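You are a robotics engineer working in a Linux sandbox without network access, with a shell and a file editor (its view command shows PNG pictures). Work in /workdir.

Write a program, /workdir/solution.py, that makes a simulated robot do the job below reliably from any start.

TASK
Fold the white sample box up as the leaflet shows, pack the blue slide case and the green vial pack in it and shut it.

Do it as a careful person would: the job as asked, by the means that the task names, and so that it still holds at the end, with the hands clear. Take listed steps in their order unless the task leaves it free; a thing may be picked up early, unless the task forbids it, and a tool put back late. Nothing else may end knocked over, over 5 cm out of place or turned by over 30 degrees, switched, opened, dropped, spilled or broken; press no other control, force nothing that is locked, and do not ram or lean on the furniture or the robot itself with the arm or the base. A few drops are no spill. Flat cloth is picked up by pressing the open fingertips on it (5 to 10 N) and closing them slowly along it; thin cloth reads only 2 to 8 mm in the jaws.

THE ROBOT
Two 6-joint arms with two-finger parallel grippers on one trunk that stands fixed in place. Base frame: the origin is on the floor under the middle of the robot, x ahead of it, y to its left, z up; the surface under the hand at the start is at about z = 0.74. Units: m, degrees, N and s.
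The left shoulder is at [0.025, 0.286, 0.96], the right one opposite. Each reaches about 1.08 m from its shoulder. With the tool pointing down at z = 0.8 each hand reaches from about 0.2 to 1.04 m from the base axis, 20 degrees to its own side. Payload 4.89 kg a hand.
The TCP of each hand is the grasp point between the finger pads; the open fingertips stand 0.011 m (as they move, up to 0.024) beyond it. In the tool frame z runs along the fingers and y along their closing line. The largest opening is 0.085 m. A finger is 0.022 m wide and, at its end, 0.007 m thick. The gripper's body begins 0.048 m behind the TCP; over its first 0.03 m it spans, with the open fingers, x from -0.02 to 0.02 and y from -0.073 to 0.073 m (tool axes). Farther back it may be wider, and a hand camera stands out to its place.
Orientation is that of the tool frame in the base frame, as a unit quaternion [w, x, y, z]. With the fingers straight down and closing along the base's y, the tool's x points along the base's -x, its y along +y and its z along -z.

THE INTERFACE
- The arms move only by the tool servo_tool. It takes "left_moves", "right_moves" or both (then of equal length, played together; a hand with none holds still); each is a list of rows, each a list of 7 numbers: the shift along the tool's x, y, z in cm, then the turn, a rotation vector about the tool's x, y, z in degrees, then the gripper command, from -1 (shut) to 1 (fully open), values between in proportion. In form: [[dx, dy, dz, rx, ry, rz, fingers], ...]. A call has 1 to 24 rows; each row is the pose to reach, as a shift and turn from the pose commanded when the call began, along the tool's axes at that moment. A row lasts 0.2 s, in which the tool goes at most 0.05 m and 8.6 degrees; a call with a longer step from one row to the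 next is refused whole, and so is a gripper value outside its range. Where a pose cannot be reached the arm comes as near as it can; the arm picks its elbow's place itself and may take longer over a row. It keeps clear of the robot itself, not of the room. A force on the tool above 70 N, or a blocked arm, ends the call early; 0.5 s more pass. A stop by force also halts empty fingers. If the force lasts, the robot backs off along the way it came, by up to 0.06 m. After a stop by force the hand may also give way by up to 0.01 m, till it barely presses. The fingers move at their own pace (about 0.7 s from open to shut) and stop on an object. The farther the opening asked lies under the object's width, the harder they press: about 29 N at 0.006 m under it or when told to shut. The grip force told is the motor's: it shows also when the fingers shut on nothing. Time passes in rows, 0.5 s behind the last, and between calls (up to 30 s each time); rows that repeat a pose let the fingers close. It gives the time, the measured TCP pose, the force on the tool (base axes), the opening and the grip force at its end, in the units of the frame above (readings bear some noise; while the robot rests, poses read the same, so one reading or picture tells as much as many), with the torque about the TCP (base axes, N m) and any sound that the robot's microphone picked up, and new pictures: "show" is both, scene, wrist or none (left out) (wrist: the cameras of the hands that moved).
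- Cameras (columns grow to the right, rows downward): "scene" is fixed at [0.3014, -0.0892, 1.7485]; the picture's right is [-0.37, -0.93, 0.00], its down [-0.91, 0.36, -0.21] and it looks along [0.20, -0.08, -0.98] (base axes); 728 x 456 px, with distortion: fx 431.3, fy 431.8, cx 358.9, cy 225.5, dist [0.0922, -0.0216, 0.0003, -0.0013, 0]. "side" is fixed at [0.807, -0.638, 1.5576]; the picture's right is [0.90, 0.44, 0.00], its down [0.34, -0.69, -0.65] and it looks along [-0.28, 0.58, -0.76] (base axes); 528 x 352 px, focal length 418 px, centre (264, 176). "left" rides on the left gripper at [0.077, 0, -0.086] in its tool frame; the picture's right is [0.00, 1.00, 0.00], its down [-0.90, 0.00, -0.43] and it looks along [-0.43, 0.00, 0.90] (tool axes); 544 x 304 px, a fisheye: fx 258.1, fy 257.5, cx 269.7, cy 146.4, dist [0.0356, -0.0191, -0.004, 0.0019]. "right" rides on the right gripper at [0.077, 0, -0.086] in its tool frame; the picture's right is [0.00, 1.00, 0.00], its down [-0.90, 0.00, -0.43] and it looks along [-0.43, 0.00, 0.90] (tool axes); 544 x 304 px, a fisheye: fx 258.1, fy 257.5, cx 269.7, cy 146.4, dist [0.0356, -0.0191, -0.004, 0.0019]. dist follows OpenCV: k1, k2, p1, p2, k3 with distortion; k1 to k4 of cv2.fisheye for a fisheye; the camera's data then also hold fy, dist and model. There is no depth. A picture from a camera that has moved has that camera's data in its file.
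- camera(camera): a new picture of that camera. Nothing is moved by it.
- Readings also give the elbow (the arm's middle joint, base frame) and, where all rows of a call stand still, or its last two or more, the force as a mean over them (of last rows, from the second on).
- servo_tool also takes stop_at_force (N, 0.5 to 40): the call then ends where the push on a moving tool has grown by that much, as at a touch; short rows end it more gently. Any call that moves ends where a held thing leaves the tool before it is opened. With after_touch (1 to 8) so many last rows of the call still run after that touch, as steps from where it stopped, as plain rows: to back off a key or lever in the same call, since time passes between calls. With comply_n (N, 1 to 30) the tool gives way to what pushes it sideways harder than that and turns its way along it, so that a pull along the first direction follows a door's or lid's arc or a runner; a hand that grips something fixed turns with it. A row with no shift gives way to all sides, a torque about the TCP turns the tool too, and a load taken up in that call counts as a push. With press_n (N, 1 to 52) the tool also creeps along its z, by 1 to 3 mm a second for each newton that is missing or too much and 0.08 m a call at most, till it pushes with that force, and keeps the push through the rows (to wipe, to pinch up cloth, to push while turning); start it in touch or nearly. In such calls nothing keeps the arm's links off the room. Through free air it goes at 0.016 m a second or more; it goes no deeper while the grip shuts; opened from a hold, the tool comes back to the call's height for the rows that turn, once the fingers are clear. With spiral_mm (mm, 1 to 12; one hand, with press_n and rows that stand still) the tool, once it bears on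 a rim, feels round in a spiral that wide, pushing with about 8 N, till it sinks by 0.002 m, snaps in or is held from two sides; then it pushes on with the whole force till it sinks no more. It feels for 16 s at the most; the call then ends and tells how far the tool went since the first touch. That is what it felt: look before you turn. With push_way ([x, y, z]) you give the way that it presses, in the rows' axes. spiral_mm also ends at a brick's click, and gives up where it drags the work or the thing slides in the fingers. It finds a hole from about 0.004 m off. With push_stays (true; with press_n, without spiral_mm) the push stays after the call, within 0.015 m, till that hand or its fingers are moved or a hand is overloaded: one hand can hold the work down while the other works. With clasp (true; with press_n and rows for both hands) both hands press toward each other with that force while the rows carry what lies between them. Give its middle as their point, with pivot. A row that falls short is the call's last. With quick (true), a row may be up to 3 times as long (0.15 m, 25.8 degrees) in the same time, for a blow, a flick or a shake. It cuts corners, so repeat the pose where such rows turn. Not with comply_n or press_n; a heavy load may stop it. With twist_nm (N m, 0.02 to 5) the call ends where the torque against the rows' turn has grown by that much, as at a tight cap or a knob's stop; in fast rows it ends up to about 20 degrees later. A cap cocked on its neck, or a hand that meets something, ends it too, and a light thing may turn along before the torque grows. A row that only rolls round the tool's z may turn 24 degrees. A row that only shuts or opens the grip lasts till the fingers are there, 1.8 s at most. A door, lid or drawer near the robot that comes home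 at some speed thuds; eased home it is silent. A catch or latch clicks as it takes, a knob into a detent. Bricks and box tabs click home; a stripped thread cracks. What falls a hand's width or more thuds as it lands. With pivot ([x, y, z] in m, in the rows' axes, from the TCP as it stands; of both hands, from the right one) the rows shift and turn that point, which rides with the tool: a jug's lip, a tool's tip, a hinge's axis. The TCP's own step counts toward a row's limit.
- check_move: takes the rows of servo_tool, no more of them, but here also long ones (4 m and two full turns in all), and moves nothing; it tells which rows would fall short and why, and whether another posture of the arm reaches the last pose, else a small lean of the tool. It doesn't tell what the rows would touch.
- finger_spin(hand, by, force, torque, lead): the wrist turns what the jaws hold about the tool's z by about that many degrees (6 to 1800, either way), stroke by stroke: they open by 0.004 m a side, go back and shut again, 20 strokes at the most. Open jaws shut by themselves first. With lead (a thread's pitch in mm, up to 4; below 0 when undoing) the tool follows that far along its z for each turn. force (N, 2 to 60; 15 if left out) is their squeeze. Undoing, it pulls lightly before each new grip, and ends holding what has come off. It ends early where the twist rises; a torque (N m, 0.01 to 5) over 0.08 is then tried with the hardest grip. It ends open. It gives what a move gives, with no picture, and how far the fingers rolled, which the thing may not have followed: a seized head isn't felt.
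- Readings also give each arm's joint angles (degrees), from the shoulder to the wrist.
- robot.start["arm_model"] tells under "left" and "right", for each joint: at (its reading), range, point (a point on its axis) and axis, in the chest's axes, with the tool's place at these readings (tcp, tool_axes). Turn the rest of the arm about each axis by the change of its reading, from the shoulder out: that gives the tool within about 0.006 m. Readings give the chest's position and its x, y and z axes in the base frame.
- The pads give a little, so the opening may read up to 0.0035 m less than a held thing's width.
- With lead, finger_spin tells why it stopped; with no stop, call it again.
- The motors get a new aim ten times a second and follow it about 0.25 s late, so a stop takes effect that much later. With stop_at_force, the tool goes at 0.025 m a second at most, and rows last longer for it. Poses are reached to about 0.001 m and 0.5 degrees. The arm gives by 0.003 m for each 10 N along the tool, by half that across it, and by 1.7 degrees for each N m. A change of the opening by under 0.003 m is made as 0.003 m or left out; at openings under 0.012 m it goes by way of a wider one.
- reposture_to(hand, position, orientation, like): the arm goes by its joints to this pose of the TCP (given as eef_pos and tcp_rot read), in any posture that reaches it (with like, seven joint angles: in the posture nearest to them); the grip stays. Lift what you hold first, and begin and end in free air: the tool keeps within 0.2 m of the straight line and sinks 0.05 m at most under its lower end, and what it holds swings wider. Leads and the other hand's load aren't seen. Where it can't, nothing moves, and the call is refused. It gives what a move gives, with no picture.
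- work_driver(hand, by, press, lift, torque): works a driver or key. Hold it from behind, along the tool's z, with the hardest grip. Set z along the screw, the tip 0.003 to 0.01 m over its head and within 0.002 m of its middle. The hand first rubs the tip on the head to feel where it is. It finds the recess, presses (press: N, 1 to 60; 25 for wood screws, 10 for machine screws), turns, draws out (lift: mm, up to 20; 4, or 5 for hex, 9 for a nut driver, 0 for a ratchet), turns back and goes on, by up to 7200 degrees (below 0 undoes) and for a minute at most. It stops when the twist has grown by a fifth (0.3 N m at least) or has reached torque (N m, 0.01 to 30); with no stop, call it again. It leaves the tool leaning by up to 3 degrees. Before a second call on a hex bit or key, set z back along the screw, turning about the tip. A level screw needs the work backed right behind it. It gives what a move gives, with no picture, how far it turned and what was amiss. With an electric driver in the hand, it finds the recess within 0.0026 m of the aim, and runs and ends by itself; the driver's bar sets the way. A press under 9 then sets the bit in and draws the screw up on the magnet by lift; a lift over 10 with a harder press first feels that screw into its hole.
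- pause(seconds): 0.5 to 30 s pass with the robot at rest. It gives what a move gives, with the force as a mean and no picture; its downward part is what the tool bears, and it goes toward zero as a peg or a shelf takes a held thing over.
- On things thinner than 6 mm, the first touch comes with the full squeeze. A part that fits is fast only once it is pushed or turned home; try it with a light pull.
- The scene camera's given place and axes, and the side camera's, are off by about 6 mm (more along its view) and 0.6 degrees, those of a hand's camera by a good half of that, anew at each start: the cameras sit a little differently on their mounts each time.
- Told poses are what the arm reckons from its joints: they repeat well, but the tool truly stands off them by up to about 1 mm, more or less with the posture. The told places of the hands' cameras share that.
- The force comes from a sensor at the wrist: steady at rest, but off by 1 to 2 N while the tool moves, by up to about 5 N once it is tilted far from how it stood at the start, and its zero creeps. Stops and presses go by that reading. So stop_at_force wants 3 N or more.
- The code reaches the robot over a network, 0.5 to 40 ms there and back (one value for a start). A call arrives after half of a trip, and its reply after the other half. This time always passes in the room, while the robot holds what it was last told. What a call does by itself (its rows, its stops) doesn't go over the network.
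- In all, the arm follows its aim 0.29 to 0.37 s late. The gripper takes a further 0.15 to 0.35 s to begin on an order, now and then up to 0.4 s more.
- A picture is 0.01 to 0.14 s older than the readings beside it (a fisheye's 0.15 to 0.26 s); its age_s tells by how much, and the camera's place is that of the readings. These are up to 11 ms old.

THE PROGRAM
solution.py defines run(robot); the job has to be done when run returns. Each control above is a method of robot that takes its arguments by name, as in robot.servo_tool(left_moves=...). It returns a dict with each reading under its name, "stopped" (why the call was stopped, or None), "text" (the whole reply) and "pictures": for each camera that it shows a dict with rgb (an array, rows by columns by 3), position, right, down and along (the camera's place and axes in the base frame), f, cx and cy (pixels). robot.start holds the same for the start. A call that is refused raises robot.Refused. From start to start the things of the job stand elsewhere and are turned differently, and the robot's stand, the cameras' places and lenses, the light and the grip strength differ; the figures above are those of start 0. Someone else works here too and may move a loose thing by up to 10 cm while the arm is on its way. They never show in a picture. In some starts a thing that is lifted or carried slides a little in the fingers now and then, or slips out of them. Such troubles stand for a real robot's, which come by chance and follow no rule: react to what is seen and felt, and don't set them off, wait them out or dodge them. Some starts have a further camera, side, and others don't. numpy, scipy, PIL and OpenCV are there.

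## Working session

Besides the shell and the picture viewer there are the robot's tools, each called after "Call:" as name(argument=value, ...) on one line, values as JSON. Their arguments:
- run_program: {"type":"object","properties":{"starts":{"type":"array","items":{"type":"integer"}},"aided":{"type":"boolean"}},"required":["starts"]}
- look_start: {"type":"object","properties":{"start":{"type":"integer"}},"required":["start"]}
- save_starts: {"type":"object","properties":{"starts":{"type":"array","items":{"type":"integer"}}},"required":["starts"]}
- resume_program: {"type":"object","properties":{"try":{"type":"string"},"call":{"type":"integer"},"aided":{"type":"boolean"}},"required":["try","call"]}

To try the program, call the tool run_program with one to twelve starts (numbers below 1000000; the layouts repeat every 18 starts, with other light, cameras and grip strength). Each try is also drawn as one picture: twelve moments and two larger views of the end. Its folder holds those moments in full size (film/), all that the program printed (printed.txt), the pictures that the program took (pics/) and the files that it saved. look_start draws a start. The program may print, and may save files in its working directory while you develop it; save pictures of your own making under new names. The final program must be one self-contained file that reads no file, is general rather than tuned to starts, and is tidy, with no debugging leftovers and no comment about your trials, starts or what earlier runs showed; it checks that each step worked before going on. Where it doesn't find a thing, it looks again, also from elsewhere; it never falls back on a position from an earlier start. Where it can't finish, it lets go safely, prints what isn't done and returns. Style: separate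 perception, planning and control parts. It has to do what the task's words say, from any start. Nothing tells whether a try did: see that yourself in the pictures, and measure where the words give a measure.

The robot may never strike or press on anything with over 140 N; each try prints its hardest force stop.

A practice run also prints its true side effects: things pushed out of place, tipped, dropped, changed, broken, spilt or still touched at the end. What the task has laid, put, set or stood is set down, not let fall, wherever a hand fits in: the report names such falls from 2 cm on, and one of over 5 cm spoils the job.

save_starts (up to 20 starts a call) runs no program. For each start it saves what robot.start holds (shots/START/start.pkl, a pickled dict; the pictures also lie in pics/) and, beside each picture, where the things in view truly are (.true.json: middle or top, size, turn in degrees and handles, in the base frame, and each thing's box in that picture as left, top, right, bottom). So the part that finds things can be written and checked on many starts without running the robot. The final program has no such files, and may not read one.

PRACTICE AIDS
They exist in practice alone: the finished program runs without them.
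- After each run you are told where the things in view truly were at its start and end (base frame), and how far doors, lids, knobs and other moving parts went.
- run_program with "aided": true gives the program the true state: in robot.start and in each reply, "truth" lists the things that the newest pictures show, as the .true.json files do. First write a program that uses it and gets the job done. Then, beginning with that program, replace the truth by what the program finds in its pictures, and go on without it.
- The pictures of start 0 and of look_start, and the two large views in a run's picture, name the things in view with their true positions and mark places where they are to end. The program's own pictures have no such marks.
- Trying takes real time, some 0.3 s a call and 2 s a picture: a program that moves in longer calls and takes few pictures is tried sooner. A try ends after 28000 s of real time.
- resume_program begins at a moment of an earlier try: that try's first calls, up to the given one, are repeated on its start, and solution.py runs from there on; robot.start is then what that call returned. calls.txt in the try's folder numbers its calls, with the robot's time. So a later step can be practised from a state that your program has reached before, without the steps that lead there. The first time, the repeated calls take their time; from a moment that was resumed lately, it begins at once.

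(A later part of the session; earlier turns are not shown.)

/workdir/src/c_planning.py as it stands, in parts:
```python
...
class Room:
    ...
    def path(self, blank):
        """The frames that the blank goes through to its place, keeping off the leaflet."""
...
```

Call:
run_program(starts=[3609,3610,3611,3612,3613,3614,3615,3616,3617])

```text
start 3609: the program ran to its end; ended at 679 s after 333 calls; force stops 0; side effects: none; picture: runs/074_start3609/film.png
truly, at the start (base frame, m): white sample box middle [0.599, -0.193, 0.741], turned 101.0 degrees; blue slide case middle [0.624, 0.234, 0.749], turned -110.0 degrees; white sample box inside top [0.598, -0.193, 0.743], turned 101.0 degrees; green vial pack middle [0.501, -0.417, 0.749], turned -129.0 degrees; white sample box left side middle [0.619, -0.297, 0.741], turned to -0.0 degrees (shut 90.0, open 0.0); white sample box left back ear middle [0.526, -0.315, 0.741], turned to 0.0 degrees (shut 90.0, open 0.0); white sample box left front ear middle [0.715, -0.278, 0.741], turned to -0.0 degrees (shut 90.0, open 0.0); white sample box left lid wing middle [0.431, -0.322, 0.741], turned to 0.0 degrees (shut 90.0, open 0.0); white sample box back wall middle [0.505, -0.211, 0.741], turned to -0.0 degrees (shut 90.0, open 0.0); white sample box front wall middle [0.693, -0.175, 0.741], turned to -0.0 degrees (shut 90.0, open 0.0); white sample box wall top middle [0.72, -0.17, 0.741], turned to -0.0 degrees (shut 90.0, open 0.0); white sample box right side middle [0.579, -0.089, 0.741], turned to -0.0 degrees (shut 90.0, open 0.0); white sample box lid middle [0.416, -0.228, 0.741], turned to -0.0 degrees (shut 90.0, open 0.0); white sample box inner wall middle [0.747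, -0.165, 0.741], turned to 0.0 degrees (shut 90.0, open 0.0); white sample box right front ear middle [0.675, -0.071, 0.741], turned to -0.0 degrees (shut 90.0, open 0.0); white sample box right back ear middle [0.486, -0.108, 0.741], turned to 0.0 degrees (shut 90.0, open 0.0)
truly, at the end (base frame, m): white sample box middle [0.546, 0.016, 0.741], turned -180.0 degrees; blue slide case middle [0.511, 0.012, 0.752], turned -90.0 degrees; white sample box inside top [0.546, 0.014, 0.743], turned -180.0 degrees; green vial pack middle [0.571, 0.012, 0.752], turned -90.0 degrees
truly, parts that move: white sample box left side turns from 90 (shut) to 0 (open) degrees: -0 at the start, -0.1 to 134.5 on the way, 89.5 at the end; white sample box left back ear turns from 90 (shut) to 0 (open) degrees: 0 at the start, -0.7 to 161.6 on the way, 89.4 at the end; white sample box left front ear turns from 90 (shut) to 0 (open) degrees: -0 at the start, -0.7 to 151.9 on the way, 89.6 at the end; white sample box left lid wing turns from 90 (shut) to 0 (open) degrees: 0 at the start, 0 to 150.9 on the way, 87.8 at the end; white sample box back wall turns from 90 (shut) to 0 (open) degrees: -0 at the start, -0.9 to 90.7 on the way, 87.4 at the end; white sample box front wall turns from 90 (shut) to 0 (open) degrees: -0 at the start, -0.1 to 90.8 on the way, 89.4 at the end; white sample box wall top turns from 90 (shut) to 0 (open) degrees: -0 at the start, -0 to 95.8 on the way, 92.5 at the end; white sample box right side turns from 90 (shut) to 0 (open) degrees: -0 at the start, -0.1 to 132.9 on the way, 89.7 at the end
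The box is folded, packed and shut.

start 3610: the program ran to its end; ended at 667 s after 335 calls; force stops 0; side effects: none; picture: runs/074_start3610/film.png
truly, at the start (base frame, m): white sample box middle [0.484, -0.017, 0.741], turned -99.0 degrees; blue slide case middle [0.555, 0.286, 0.749], turned 113.0 degrees; white sample box inside top [0.486, -0.017, 0.743], turned -99.0 degrees; green vial pack middle [0.468, -0.258, 0.749], turned 156.0 degrees; white sample box left back ear middle [0.594, 0.073, 0.741], turned to 0.0 degrees (shut 90.0, open 0.0); white sample box left side middle [0.5, 0.088, 0.741], turned to -0.0 degrees (shut 90.0, open 0.0); white sample box right lid wing middle [0.657, -0.139, 0.741], turned to 0.0 degrees (shut 90.0, open 0.0); white sample box left lid wing middle [0.685, 0.049, 0.741], turned to 0.0 degrees (shut 90.0, open 0.0); white sample box left front ear middle [0.403, 0.102, 0.741], turned to -0.0 degrees (shut 90.0, open 0.0); white sample box right back ear middle [0.562, -0.135, 0.741], turned to 0.0 degrees (shut 90.0, open 0.0); white sample box back wall middle [0.579, -0.031, 0.741], turned to -0.0 degrees (shut 90.0, open 0.0); white sample box lid flap middle [0.753, -0.058, 0.741], turned to 0.0 degrees (shut 90.0, open 0.0); white sample box lid middle [0.668, -0.045, 0.741], turned to 0.0 degrees (shut 90.0, open 0.0); box leaflet middle [0.923, 0.131, 0.873], turned -75.0 degrees; white sample box right side middle [0.468, -0.121, 0.741], turned to -0.0 degrees (shut 90.0, open 0.0); white sample box front wall middle [0.389, -0.002, 0.741], turned to -0.0 degrees (shut 90.0, open 0.0)
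truly, at the end (base frame, m): white sample box middle [0.545, 0.015, 0.741], turned 180.0 degrees; blue slide case middle [0.507, 0.017, 0.752], turned 88.0 degrees; white sample box inside top [0.545, 0.014, 0.743], turned 180.0 degrees; green vial pack middle [0.57, 0.015, 0.752], turned 90.0 degrees
truly, parts that move: white sample box left back ear turns from 90 (shut) to 0 (open) degrees: 0 at the start, -0.9 to 162.5 on the way, 89.4 at the end; white sample box left side turns from 90 (shut) to 0 (open) degrees: -0 at the start, -0.1 to 134.7 on the way, 89.5 at the end; white sample box right lid wing turns from 90 (shut) to 0 (open) degrees: 0 at the start, 0 to 153.6 on the way, 89.1 at the end; white sample box left lid wing turns from 90 (shut) to 0 (open) degrees: 0 at the start, 0 to 153.8 on the way, 89.3 at the end; white sample box left front ear turns from 90 (shut) to 0 (open) degrees: -0 at the start, -0.9 to 153 on the way, 89.6 at the end; white sample box right back ear turns from 90 (shut) to 0 (open) degrees: 0 at the start, -0.1 to 164 on the way, 89.4 at the end; white sample box back wall turns from 90 (shut) to 0 (open) degrees: -0 at the start, -0.9 to 90.7 on the way, 87.3 at the end; white sample box lid flap turns from 90 (shut) to 0 (open) degrees: 0 at the start, -7.8 to 102 on the way, 86.8 at the end
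The box is folded, packed and shut.

start 3611: the program ran to its end; ended at 629 s after 317 calls; force stops 0; side effects: none; picture: runs/074_start3611/film.png
truly, at the start (base frame, m): white sample box middle [0.448, 0.009, 0.741], turned -98.0 degrees; blue slide case middle [0.478, 0.272, 0.749], turned -42.0 degrees; white sample box inside top [0.449, 0.008, 0.743], turned -98.0 degrees; green vial pack middle [0.348, -0.232, 0.749], turned 99.0 degrees; white sample box left side middle [0.462, 0.113, 0.741], turned to -0.0 degrees (shut 90.0, open 0.0); white sample box right lid wing middle [0.623, -0.111, 0.741], turned to 0.0 degrees (shut 90.0, open 0.0); white sample box right back ear middle [0.528, -0.109, 0.741], turned to 0.0 degrees (shut 90.0, open 0.0); white sample box left back ear middle [0.556, 0.1, 0.741], turned to 0.0 degrees (shut 90.0, open 0.0); white sample box left front ear middle [0.365, 0.126, 0.741], turned to -0.0 degrees (shut 90.0, open 0.0); white sample box right side middle [0.434, -0.096, 0.741], turned to -0.0 degrees (shut 90.0, open 0.0); white sample box left lid wing middle [0.648, 0.078, 0.741], turned to 0.0 degrees (shut 90.0, open 0.0); white sample box lid middle [0.632, -0.016, 0.741], turned to -0.0 degrees (shut 90.0, open 0.0); white sample box back wall middle [0.543, -0.004, 0.741], turned to -0.0 degrees (shut 90.0, open 0.0); white sample box lid flap middle [0.717, -0.028, 0.741], turned to 0.0 degrees (shut 90.0, open 0.0); white sample box front wall middle [0.353, 0.021, 0.741], turned to -0.0 degrees (shut 90.0, open 0.0); white sample box wall top middle [0.326, 0.025, 0.741], turned to -0.0 degrees (shut 90.0, open 0.0)
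truly, at the end (base frame, m): white sample box middle [0.548, 0.016, 0.741], turned 180.0 degrees; blue slide case middle [0.514, 0.018, 0.752], turned -90.0 degrees; white sample box inside top [0.548, 0.014, 0.743], turned 180.0 degrees; green vial pack middle [0.576, 0.016, 0.752], turned 90.0 degrees
truly, parts that move: white sample box left side turns from 90 (shut) to 0 (open) degrees: -0 at the start, -0.1 to 134.5 on the way, 89.5 at the end; white sample box right lid wing turns from 90 (shut) to 0 (open) degrees: 0 at the start, 0 to 153.8 on the way, 89.3 at the end; white sample box right back ear turns from 90 (shut) to 0 (open) degrees: 0 at the start, -0.2 to 162.5 on the way, 89.4 at the end; white sample box left back ear turns from 90 (shut) to 0 (open) degrees: 0 at the start, -0.7 to 164.7 on the way, 89.4 at the end; white sample box left front ear turns from 90 (shut) to 0 (open) degrees: -0 at the start, -0.7 to 155.1 on the way, 89.6 at the end; white sample box right side turns from 90 (shut) to 0 (open) degrees: -0 at the start, -0.1 to 133.1 on the way, 89.5 at the end; white sample box left lid wing turns from 90 (shut) to 0 (open) degrees: 0 at the start, 0 to 152.5 on the way, 88.3 at the end; white sample box lid turns from 90 (shut) to 0 (open) degrees: -0 at the start, -0.2 to 92.8 on the way, 92.8 at the end
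The box is folded, packed and shut.

start 3612: the program ran to its end; ended at 632 s after 300 calls; force stops 0; side effects: none; picture: runs/074_start3612/film.png
truly, at the start (base frame, m): white sample box middle [0.444, -0.048, 0.741], turned -132.0 degrees; blue slide case middle [0.358, 0.222, 0.749], turned 143.0 degrees; white sample box inside top [0.445, -0.049, 0.743], turned -132.0 degrees; green vial pack middle [0.394, -0.34, 0.749], turned -83.0 degrees; white sample box right lid wing middle [0.52, -0.246, 0.741], turned to 0.0 degrees (shut 90.0, open 0.0); white sample box left side middle [0.515, 0.03, 0.741], turned to -0.0 degrees (shut 90.0, open 0.0); white sample box left front ear middle [0.443, 0.096, 0.741], turned to -0.0 degrees (shut 90.0, open 0.0); box leaflet middle [0.905, 0.016, 0.873], turned -101.0 degrees; white sample box lid flap middle [0.645, -0.231, 0.741], turned to 0.0 degrees (shut 90.0, open 0.0); white sample box left back ear middle [0.585, -0.034, 0.741], turned to 0.0 degrees (shut 90.0, open 0.0); white sample box right back ear middle [0.443, -0.19, 0.741], turned to 0.0 degrees (shut 90.0, open 0.0); white sample box lid middle [0.582, -0.173, 0.741], turned to 0.0 degrees (shut 90.0, open 0.0); white sample box back wall middle [0.515, -0.112, 0.741], turned to -0.0 degrees (shut 90.0, open 0.0); white sample box left lid wing middle [0.648, -0.105, 0.741], turned to 0.0 degrees (shut 90.0, open 0.0); white sample box front wall middle [0.373, 0.016, 0.741], turned to -0.0 degrees (shut 90.0, open 0.0)
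truly, at the end (base frame, m): white sample box middle [0.548, 0.014, 0.741], turned 179.0 degrees; blue slide case middle [0.511, 0.016, 0.752], turned 88.0 degrees; white sample box inside top [0.548, 0.013, 0.743], turned 179.0 degrees; green vial pack middle [0.574, 0.01, 0.752], turned -91.0 degrees
truly, parts that move: white sample box right lid wing turns from 90 (shut) to 0 (open) degrees: 0 at the start, 0 to 152 on the way, 88.3 at the end; white sample box left side turns from 90 (shut) to 0 (open) degrees: -0 at the start, -0.1 to 134.4 on the way, 89.5 at the end; white sample box left front ear turns from 90 (shut) to 0 (open) degrees: -0 at the start, -0.5 to 153.3 on the way, 89.6 at the end; white sample box lid flap turns from 90 (shut) to 0 (open) degrees: 0 at the start, -7.3 to 104.2 on the way, 86.4 at the end; white sample box left back ear turns from 90 (shut) to 0 (open) degrees: 0 at the start, -0.5 to 161.4 on the way, 89.4 at the end; white sample box right back ear turns from 90 (shut) to 0 (open) degrees: 0 at the start, -0.1 to 165.4 on the way, 89.4 at the end; white sample box lid turns from 90 (shut) to 0 (open) degrees: 0 at the start, -0.3 to 93.2 on the way, 93.2 at the end; white sample box back wall turns from 90 (shut) to 0 (open) degrees: -0 at the start, -1.1 to 90.7 on the way, 87.4 at the end
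The box is folded, packed and shut.

start 3613: the program ran to its end; ended at 652 s after 319 calls; force stops 0; side effects: none; picture: runs/074_start3613/film.png
truly, at the start (base frame, m): white sample box middle [0.573, 0.031, 0.741], turned -149.0 degrees; blue slide case middle [0.556, 0.298, 0.749], turned 164.0 degrees; white sample box inside top [0.574, 0.03, 0.743], turned -149.0 degrees; green vial pack middle [0.494, -0.305, 0.749], turned 109.0 degrees; white sample box right lid wing middle [0.59, -0.18, 0.741], turned to 0.0 degrees (shut 90.0, open 0.0); white sample box right back ear middle [0.532, -0.105, 0.741], turned to 0.0 degrees (shut 90.0, open 0.0); white sample box lid middle [0.669, -0.128, 0.741], turned to 0.0 degrees (shut 90.0, open 0.0); white sample box back wall middle [0.622, -0.051, 0.741], turned to -0.0 degrees (shut 90.0, open 0.0); white sample box right side middle [0.482, -0.024, 0.741], turned to -0.0 degrees (shut 90.0, open 0.0); white sample box left front ear middle [0.612, 0.169, 0.741], turned to -0.0 degrees (shut 90.0, open 0.0); white sample box lid flap middle [0.714, -0.201, 0.741], turned to 0.0 degrees (shut 90.0, open 0.0); white sample box inner wall middle [0.495, 0.16, 0.741], turned to 0.0 degrees (shut 90.0, open 0.0); white sample box wall top middle [0.509, 0.136, 0.741], turned to -0.0 degrees (shut 90.0, open 0.0); white sample box left side middle [0.663, 0.086, 0.741], turned to -0.0 degrees (shut 90.0, open 0.0); white sample box front wall middle [0.523, 0.113, 0.741], turned to -0.0 degrees (shut 90.0, open 0.0); white sample box left lid wing middle [0.752, -0.081, 0.741], turned to 0.0 degrees (shut 90.0, open 0.0)
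truly, at the end (base frame, m): white sample box middle [0.565, 0.016, 0.741], turned 179.0 degrees; blue slide case middle [0.532, 0.018, 0.752], turned 88.0 degrees; white sample box inside top [0.565, 0.014, 0.743], turned 179.0 degrees; green vial pack middle [0.593, 0.014, 0.752], turned 89.0 degrees
truly, parts that move: white sample box right lid wing turns from 90 (shut) to 0 (open) degrees: 0 at the start, 0 to 150.9 on the way, 87.7 at the end; white sample box right back ear turns from 90 (shut) to 0 (open) degrees: 0 at the start, -0.1 to 163.9 on the way, 89.4 at the end; white sample box lid turns from 90 (shut) to 0 (open) degrees: 0 at the start, -0.2 to 92.7 on the way, 92.7 at the end; white sample box back wall turns from 90 (shut) to 0 (open) degrees: -0 at the start, -1.3 to 90.7 on the way, 87.3 at the end; white sample box right side turns from 90 (shut) to 0 (open) degrees: -0 at the start, -0.1 to 132 on the way, 89.5 at the end; white sample box left front ear turns from 90 (shut) to 0 (open) degrees: -0 at the start, -0.4 to 154.1 on the way, 89.6 at the end; white sample box lid flap turns from 90 (shut) to 0 (open) degrees: 0 at the start, -7.4 to 103.2 on the way, 86.8 at the end; white sample box inner wall turns from 90 (shut) to 0 (open) degrees: 0 at the start, 0 to 109.6 on the way, 86.2 at the end
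The box is folded, packed and shut.

start 3614: the program ran to its end; ended at 712 s after 362 calls; force stops 0; side effects: none; picture: runs/074_start3614/film.png
truly, at the start (base frame, m): white sample box middle [0.421, -0.004, 0.741], turned -93.0 degrees; blue slide case middle [0.436, 0.27, 0.749], turned 121.0 degrees; white sample box inside top [0.422, -0.004, 0.743], turned -93.0 degrees; green vial pack middle [0.404, -0.219, 0.749], turned -103.0 degrees; white sample box right lid wing middle [0.605, -0.107, 0.741], turned to 0.0 degrees (shut 90.0, open 0.0); box leaflet middle [0.895, -0.101, 0.873], turned -80.0 degrees; white sample box left lid wing middle [0.614, 0.083, 0.741], turned to 0.0 degrees (shut 90.0, open 0.0); white sample box right back ear middle [0.511, -0.113, 0.741], turned to 0.0 degrees (shut 90.0, open 0.0); white sample box left back ear middle [0.52, 0.097, 0.741], turned to 0.0 degrees (shut 90.0, open 0.0); white sample box lid flap middle [0.692, -0.016, 0.741], turned to 0.0 degrees (shut 90.0, open 0.0); white sample box lid middle [0.607, -0.012, 0.741], turned to -0.0 degrees (shut 90.0, open 0.0); white sample box left side middle [0.425, 0.102, 0.741], turned to -0.0 degrees (shut 90.0, open 0.0); white sample box right side middle [0.416, -0.109, 0.741], turned to -0.0 degrees (shut 90.0, open 0.0); white sample box back wall middle [0.516, -0.008, 0.741], turned to -0.0 degrees (shut 90.0, open 0.0)
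truly, at the end (base frame, m): white sample box middle [0.545, 0.017, 0.741], turned 180.0 degrees; blue slide case middle [0.508, 0.02, 0.752], turned 90.0 degrees; white sample box inside top [0.545, 0.015, 0.743], turned 180.0 degrees; green vial pack middle [0.571, 0.011, 0.752], turned -90.0 degrees
truly, parts that move: white sample box right lid wing turns from 90 (shut) to 0 (open) degrees: 0 at the start, 0 to 154.3 on the way, 89.5 at the end; white sample box left lid wing turns from 90 (shut) to 0 (open) degrees: 0 at the start, 0 to 150.8 on the way, 87.7 at the end; white sample box right back ear turns from 90 (shut) to 0 (open) degrees: 0 at the start, -0.3 to 163.3 on the way, 89.4 at the end; white sample box left back ear turns from 90 (shut) to 0 (open) degrees: 0 at the start, -1.5 to 161.9 on the way, 89.4 at the end; white sample box lid flap turns from 90 (shut) to 0 (open) degrees: 0 at the start, -7.2 to 102.4 on the way, 86.7 at the end; white sample box lid turns from 90 (shut) to 0 (open) degrees: -0 at the start, -0.2 to 92.9 on the way, 92.9 at the end; white sample box left side turns from 90 (shut) to 0 (open) degrees: -0 at the start, -0.1 to 135 on the way, 89.5 at the end; white sample box right side turns from 90 (shut) to 0 (open) degrees: -0 at the start, -0.1 to 133.7 on the way, 89.5 at the end
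The box is folded, packed and shut.

start 3615: the program ran to its end; ended at 631 s after 316 calls; force stops 0; side effects: none; picture: runs/074_start3615/film.png
truly, at the start (base frame, m): white sample box middle [0.517, 0.046, 0.741], turned -121.0 degrees; blue slide case middle [0.443, 0.277, 0.749], turned 47.0 degrees; white sample box inside top [0.519, 0.046, 0.743], turned -121.0 degrees; green vial pack middle [0.419, -0.228, 0.749], turned 138.0 degrees; white sample box right lid wing middle [0.63, -0.133, 0.741], turned to 0.0 degrees (shut 90.0, open 0.0); white sample box right back ear middle [0.544, -0.093, 0.741], turned to 0.0 degrees (shut 90.0, open 0.0); white sample box left front ear middle [0.488, 0.187, 0.741], turned to -0.0 degrees (shut 90.0, open 0.0); white sample box lid middle [0.677, -0.05, 0.741], turned to -0.0 degrees (shut 90.0, open 0.0); white sample box lid flap middle [0.75, -0.094, 0.741], turned to 0.0 degrees (shut 90.0, open 0.0); white sample box back wall middle [0.599, -0.003, 0.741], turned to -0.0 degrees (shut 90.0, open 0.0); white sample box left side middle [0.572, 0.137, 0.741], turned to -0.0 degrees (shut 90.0, open 0.0); white sample box right side middle [0.463, -0.044, 0.741], turned to -0.0 degrees (shut 90.0, open 0.0); white sample box inner wall middle [0.389, 0.124, 0.741], turned to 0.0 degrees (shut 90.0, open 0.0); white sample box wall top middle [0.412, 0.11, 0.741], turned to -0.0 degrees (shut 90.0, open 0.0); white sample box front wall middle [0.435, 0.096, 0.741], turned to -0.0 degrees (shut 90.0, open 0.0); white sample box left lid wing middle [0.728, 0.03, 0.741], turned to 0.0 degrees (shut 90.0, open 0.0)
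truly, at the end (base frame, m): white sample box middle [0.548, 0.017, 0.741], turned 179.0 degrees; blue slide case middle [0.512, 0.013, 0.752], turned 89.0 degrees; white sample box inside top [0.548, 0.015, 0.743], turned 179.0 degrees; green vial pack middle [0.575, 0.017, 0.752], turned 90.0 degrees
truly, parts that move: white sample box right lid wing turns from 90 (shut) to 0 (open) degrees: 0 at the start, 0 to 152.1 on the way, 88.2 at the end; white sample box right back ear turns from 90 (shut) to 0 (open) degrees: 0 at the start, -0.2 to 164.1 on the way, 89.4 at the end; white sample box left front ear turns from 90 (shut) to 0 (open) degrees: -0 at the start, -0.5 to 153 on the way, 89.6 at the end; white sample box lid turns from 90 (shut) to 0 (open) degrees: -0 at the start, -0.2 to 92.8 on the way, 92.8 at the end; white sample box lid flap turns from 90 (shut) to 0 (open) degrees: 0 at the start, -7 to 102.2 on the way, 86.8 at the end; white sample box back wall turns from 90 (shut) to 0 (open) degrees: -0 at the start, -0.9 to 90.7 on the way, 87.3 at the end; white sample box left side turns from 90 (shut) to 0 (open) degrees: -0 at the start, -0.1 to 134.4 on the way, 89.5 at the end; white sample box right side turns from 90 (shut) to 0 (open) degrees: -0 at the start, -0 to 132.6 on the way, 89.5 at the end
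The box is folded, packed and shut.

start 3616: the program ran to its end; ended at 591 s after 304 calls; force stops 0; side effects: none; picture: runs/074_start3616/film.png
truly, at the start (base frame, m): white sample box middle [0.435, 0.02, 0.741], turned -179.0 degrees; blue slide case middle [0.359, 0.304, 0.749], turned -116.0 degrees; white sample box inside top [0.435, 0.018, 0.743], turned -179.0 degrees; green vial pack middle [0.33, -0.343, 0.749], turned -102.0 degrees; white sample box left lid wing middle [0.534, -0.167, 0.741], turned to 0.0 degrees (shut 90.0, open 0.0); white sample box lid flap middle [0.44, -0.252, 0.741], turned to 0.0 degrees (shut 90.0, open 0.0); white sample box inner wall middle [0.431, 0.17, 0.741], turned to 0.0 degrees (shut 90.0, open 0.0); white sample box left front ear middle [0.538, 0.12, 0.741], turned to -0.0 degrees (shut 90.0, open 0.0); white sample box lid middle [0.438, -0.166, 0.741], turned to 0.0 degrees (shut 90.0, open 0.0); white sample box wall top middle [0.432, 0.143, 0.741], turned to -0.0 degrees (shut 90.0, open 0.0); white sample box left back ear middle [0.542, -0.073, 0.741], turned to 0.0 degrees (shut 90.0, open 0.0); white sample box front wall middle [0.432, 0.116, 0.741], turned to -0.0 degrees (shut 90.0, open 0.0); white sample box left side middle [0.54, 0.022, 0.741], turned to -0.0 degrees (shut 90.0, open 0.0); white sample box back wall middle [0.437, -0.076, 0.741], turned to -0.0 degrees (shut 90.0, open 0.0); white sample box right front ear middle [0.327, 0.115, 0.741], turned to -0.0 degrees (shut 90.0, open 0.0); box leaflet middle [0.799, 0.065, 0.873], turned -76.0 degrees
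truly, at the end (base frame, m): white sample box middle [0.441, 0.024, 0.741], turned -179.0 degrees; blue slide case middle [0.405, 0.018, 0.752], turned -87.0 degrees; white sample box inside top [0.441, 0.023, 0.743], turned -179.0 degrees; green vial pack middle [0.467, 0.02, 0.752], turned -89.0 degrees
truly, parts that move: white sample box left lid wing turns from 90 (shut) to 0 (open) degrees: 0 at the start, 0 to 147.8 on the way, 87.8 at the end; white sample box lid flap turns from 90 (shut) to 0 (open) degrees: 0 at the start, -7.1 to 102.3 on the way, 86.8 at the end; white sample box inner wall turns from 90 (shut) to 0 (open) degrees: 0 at the start, 0 to 109 on the way, 85.7 at the end; white sample box left front ear turns from 90 (shut) to 0 (open) degrees: -0 at the start, -1.8 to 153.2 on the way, 89.6 at the end; white sample box lid turns from 90 (shut) to 0 (open) degrees: 0 at the start, -0.2 to 92.7 on the way, 92.7 at the end; white sample box wall top turns from 90 (shut) to 0 (open) degrees: -0 at the start, -0 to 97.5 on the way, 93.5 at the end; white sample box left back ear turns from 90 (shut) to 0 (open) degrees: 0 at the start, -1.8 to 163.2 on the way, 89.4 at the end; white sample box front wall turns from 90 (shut) to 0 (open) degrees: -0 at the start, -0.1 to 90.6 on the way, 89.4 at the end
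The box is folded, packed and shut.

start 3617: the program ran to its end; ended at 680 s after 345 calls; force stops 0; side effects: sp vials was dropped, not set down; green vial pack was let fall 5 cm into its place; picture: runs/074_start3617/film.png
truly, at the start (base frame, m): white sample box middle [0.56, 0.009, 0.741], turned -146.0 degrees; blue slide case middle [0.528, 0.273, 0.749], turned -155.0 degrees; white sample box inside top [0.561, 0.008, 0.743], turned -146.0 degrees; green vial pack middle [0.445, -0.277, 0.749], turned -122.0 degrees; white sample box lid flap middle [0.712, -0.216, 0.741], turned to 0.0 degrees (shut 90.0, open 0.0); white sample box right lid wing middle [0.587, -0.201, 0.741], turned to 0.0 degrees (shut 90.0, open 0.0); white sample box left front ear middle [0.593, 0.149, 0.741], turned to -0.0 degrees (shut 90.0, open 0.0); white sample box lid middle [0.664, -0.145, 0.741], turned to 0.0 degrees (shut 90.0, open 0.0); white sample box left side middle [0.648, 0.068, 0.741], turned to -0.0 degrees (shut 90.0, open 0.0); box leaflet middle [0.926, 0.055, 0.873], turned -96.0 degrees; white sample box right back ear middle [0.525, -0.128, 0.741], turned to 0.0 degrees (shut 90.0, open 0.0); white sample box left lid wing middle [0.744, -0.095, 0.741], turned to 0.0 degrees (shut 90.0, open 0.0); white sample box inner wall middle [0.476, 0.134, 0.741], turned to 0.0 degrees (shut 90.0, open 0.0); white sample box wall top middle [0.491, 0.112, 0.741], turned to -0.0 degrees (shut 90.0, open 0.0); white sample box back wall middle [0.613, -0.07, 0.741], turned to -0.0 degrees (shut 90.0, open 0.0); white sample box front wall middle [0.506, 0.089, 0.741], turned to -0.0 degrees (shut 90.0, open 0.0)
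truly, at the end (base frame, m): white sample box middle [0.562, 0.021, 0.741], turned -180.0 degrees; blue slide case middle [0.53, 0.016, 0.752], turned -90.0 degrees; white sample box inside top [0.562, 0.019, 0.743], turned -180.0 degrees; green vial pack middle [0.585, 0.018, 0.752], turned -88.0 degrees
truly, parts that move: white sample box lid flap turns from 90 (shut) to 0 (open) degrees: 0 at the start, -7.6 to 100.9 on the way, 86.9 at the end; white sample box right lid wing turns from 90 (shut) to 0 (open) degrees: 0 at the start, 0 to 153.4 on the way, 88.9 at the end; white sample box left front ear turns from 90 (shut) to 0 (open) degrees: -0 at the start, -0.3 to 153.1 on the way, 89.6 at the end; white sample box lid turns from 90 (shut) to 0 (open) degrees: 0 at the start, -0.5 to 92.7 on the way, 92.7 at the end; white sample box left side turns from 90 (shut) to 0 (open) degrees: -0 at the start, -0.1 to 134.3 on the way, 89.5 at the end; white sample box right back ear turns from 90 (shut) to 0 (open) degrees: 0 at the start, -0.1 to 164.4 on the way, 89.4 at the end; white sample box left lid wing turns from 90 (shut) to 0 (open) degrees: 0 at the start, 0 to 152.8 on the way, 88.8 at the end; white sample box inner wall turns from 90 (shut) to 0 (open) degrees: 0 at the start, 0 to 121.6 on the way, 86.6 at the end
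The box is folded, packed and shut.
```

```bash
cd /workdir; mkdir -p dev; cat > dev/seq.py <<'E'
import glob,os,re,sys
for d in sorted(sum((glob.glob(f'/workdir/runs/{p}_*') for p in sys.argv[1:]),[])):
    L=[l.split() for l in open(d+'/calls.txt')]
    seq=''.join({'servo_tool':'.','camera':'C','pause':'P','check_move':'k'}.get(l[3],'?') for l in L)
    pics=sorted(p for p in os.listdir(d+'/pics') if p.endswith('.png') and not p.startswith('000'))
    it=iter(p.split('_')[-1][0].upper() for p in pics)
    seq=re.sub(r'\.+',lambda m:str(len(m.group())),''.join(next(it,'C') if c=='C' else c for c in seq))
    seq=re.sub(r'1L4L1\dP2L1\dP2L1L2P2L2P2L1L1\dP3P2L2L[23]\dL1R4R2P2R2P2R1R1\dP11P4R1R6P3P5R4R3P4R2L',' FOLD ',seq.replace('1SS1L1L1L2R1R1R2S1SS1S','CAL '))
    print(os.path.basename(d), seq)
E
python3 dev/seq.py 073 074; awk 'NR>=290 && NR<=322 {printf "%s:%s%s ", $1,$2,substr($4,1,2)}' runs/074_start3617/calls.txt; ls runs/074_start3617/pics | grep png | tail -12; ls runs/074_start3617/film
```

```text
073_start3600 CAL k2L4L6Sk2R4R6S11S FOLD 1Sk2L4L6L1Sk2R20S1L1Sk2L18S1L1Sk2R4R7L1L17P5R1
073_start3601 CAL k2R4R6S12S FOLD 1Sk2L4L6L1Sk2R4R7L1L17P5R1
073_start3602 CAL k2L4L6Sk2R4R6S12S FOLD 1Sk2L19S1L1Sk2L4L6L1Sk2R4R7L1L17P5R1
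073_start3603 CAL k2L18Sk2L4L6Sk2R4R6S11S1S FOLD 1Sk2L4L6L1Sk2R4R7L1L17P5R1
073_start3604 CAL k2R1R1R4R6S11S1L4L13P2L12P2L13P2L1L2P2L2P2L1L13P3P2L2L29L1R4R2P2R2P2R1R14P11P4R1R6P3P5R4R3P4R2L1Sk2L4L6L1Sk2R4R7L1L17P5R1
073_start3605 CAL k2L4L6Sk2R4R6S10S13S FOLD 1Sk2L4L6L1Sk2R4R7L1L17P5R1
073_start3606 CAL k2L4L6Sk2R4R6S10S12S FOLD 1Sk2L4L6L1Sk2R4R7L1L17P5R1
073_start3607 CAL k2R4R6S10S FOLD 1Sk2L19S1L1Sk2L4L6L1Sk2R4R7L1L17P5R1
073_start3608 CAL k2R4R6S10S11S FOLD 1Sk2L4L6L1Sk2R4R7L1L17P5R1
074_start3609 CAL k2L4L6Sk2R4R6S12S FOLD 1Sk2L4L6L1Sk2R4R7L1L17P5R1
074_start3610 CAL k2L4L6Sk2R4R6S12S FOLD 1Sk2L4L6L1Sk2R1R4R7L1L17P5R1
074_start3611 CAL k2L4L6S12S FOLD 1Sk2L4L6L1Sk2R4R7L1L17P5R1
074_start3612 CAL 12S FOLD 1Sk2L4L6L1Sk2R4R7L1L17P5R1
074_start3613 CAL k2R4R6S11S FOLD 1Sk2L4L6L1Sk2R4R7L1L17P5R1
074_start3614 CAL k2L4L6Sk2R4R6S13S FOLD 1Sk2L19S1L1Sk2L4L6L1Sk2R4R7L1L17P5R1
074_start3615 CAL k2R4R6S12S FOLD 1Sk2L4L6L1Sk2R4R7L1L17P5R1
074_start3616 CAL k2R4R6S FOLD 1Sk2L4L6L1Sk2R4R7L1L17P5R1
074_start3617 CAL k2L4L6Sk2R4R6S13S FOLD 1Sk2L4L6L1Sk2R4R17S1L1L17P5R1
290:576.8ch 291:579.5se 292:581.4se 293:581.4ca 294:582.4se 295:585.5se 296:587.8se 297:592.3se 298:592.3ca 299:594.6se 300:596.5se 301:597.4se 302:598.4se 303:600.2se 304:601.5se 305:602.5se 306:606.8se 307:608.7se 308:609.6se 309:610.6se 310:612.4se 311:614.3se 312:615.1se 313:616.2se 314:618.0se 315:619.0se 316:619.0ca 317:623.9se 318:623.9ca 319:628.0se 320:628.0ca 321:632.9se 322:636.6se 311_left.png
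313_scene.png
317_left.png
322_left.png
330_left.png
332_scene.png
336_right.png
341_right.png
360_scene.png
362_left.png
364_left.png
389_right.png
00_0s.png
01_36s.png
02_54s.png
03_85s.png
04_120s.png
05_164s.png
06_262s.png
07_363s.png
08_478s.png
09_543s.png
10_609s.png
11_680s.png
```

```bash
cd /workdir && ls && cmp solution.py bak/solution_v3.py && echo same && wc -l solution.py src/*.py && ls runs | tail -22
```

```text
__pycache__
bak
dev
mk.sh
pics
runs
shots
solution.py
src
start0
same
  1447 solution.py
   170 src/a_geometry.py
   329 src/b_perception.py
   208 src/c_planning.py
   162 src/d_control.py
   578 src/e_job.py
  2894 total
072_start115
072_start127
072_start133
072_start151
073_start3600
073_start3601
073_start3602
073_start3603
073_start3604
073_start3605
073_start3606
073_start3607
073_start3608
074_start3609
074_start3610
074_start3611
074_start3612
074_start3613
074_start3614
074_start3615
074_start3616
074_start3617
```

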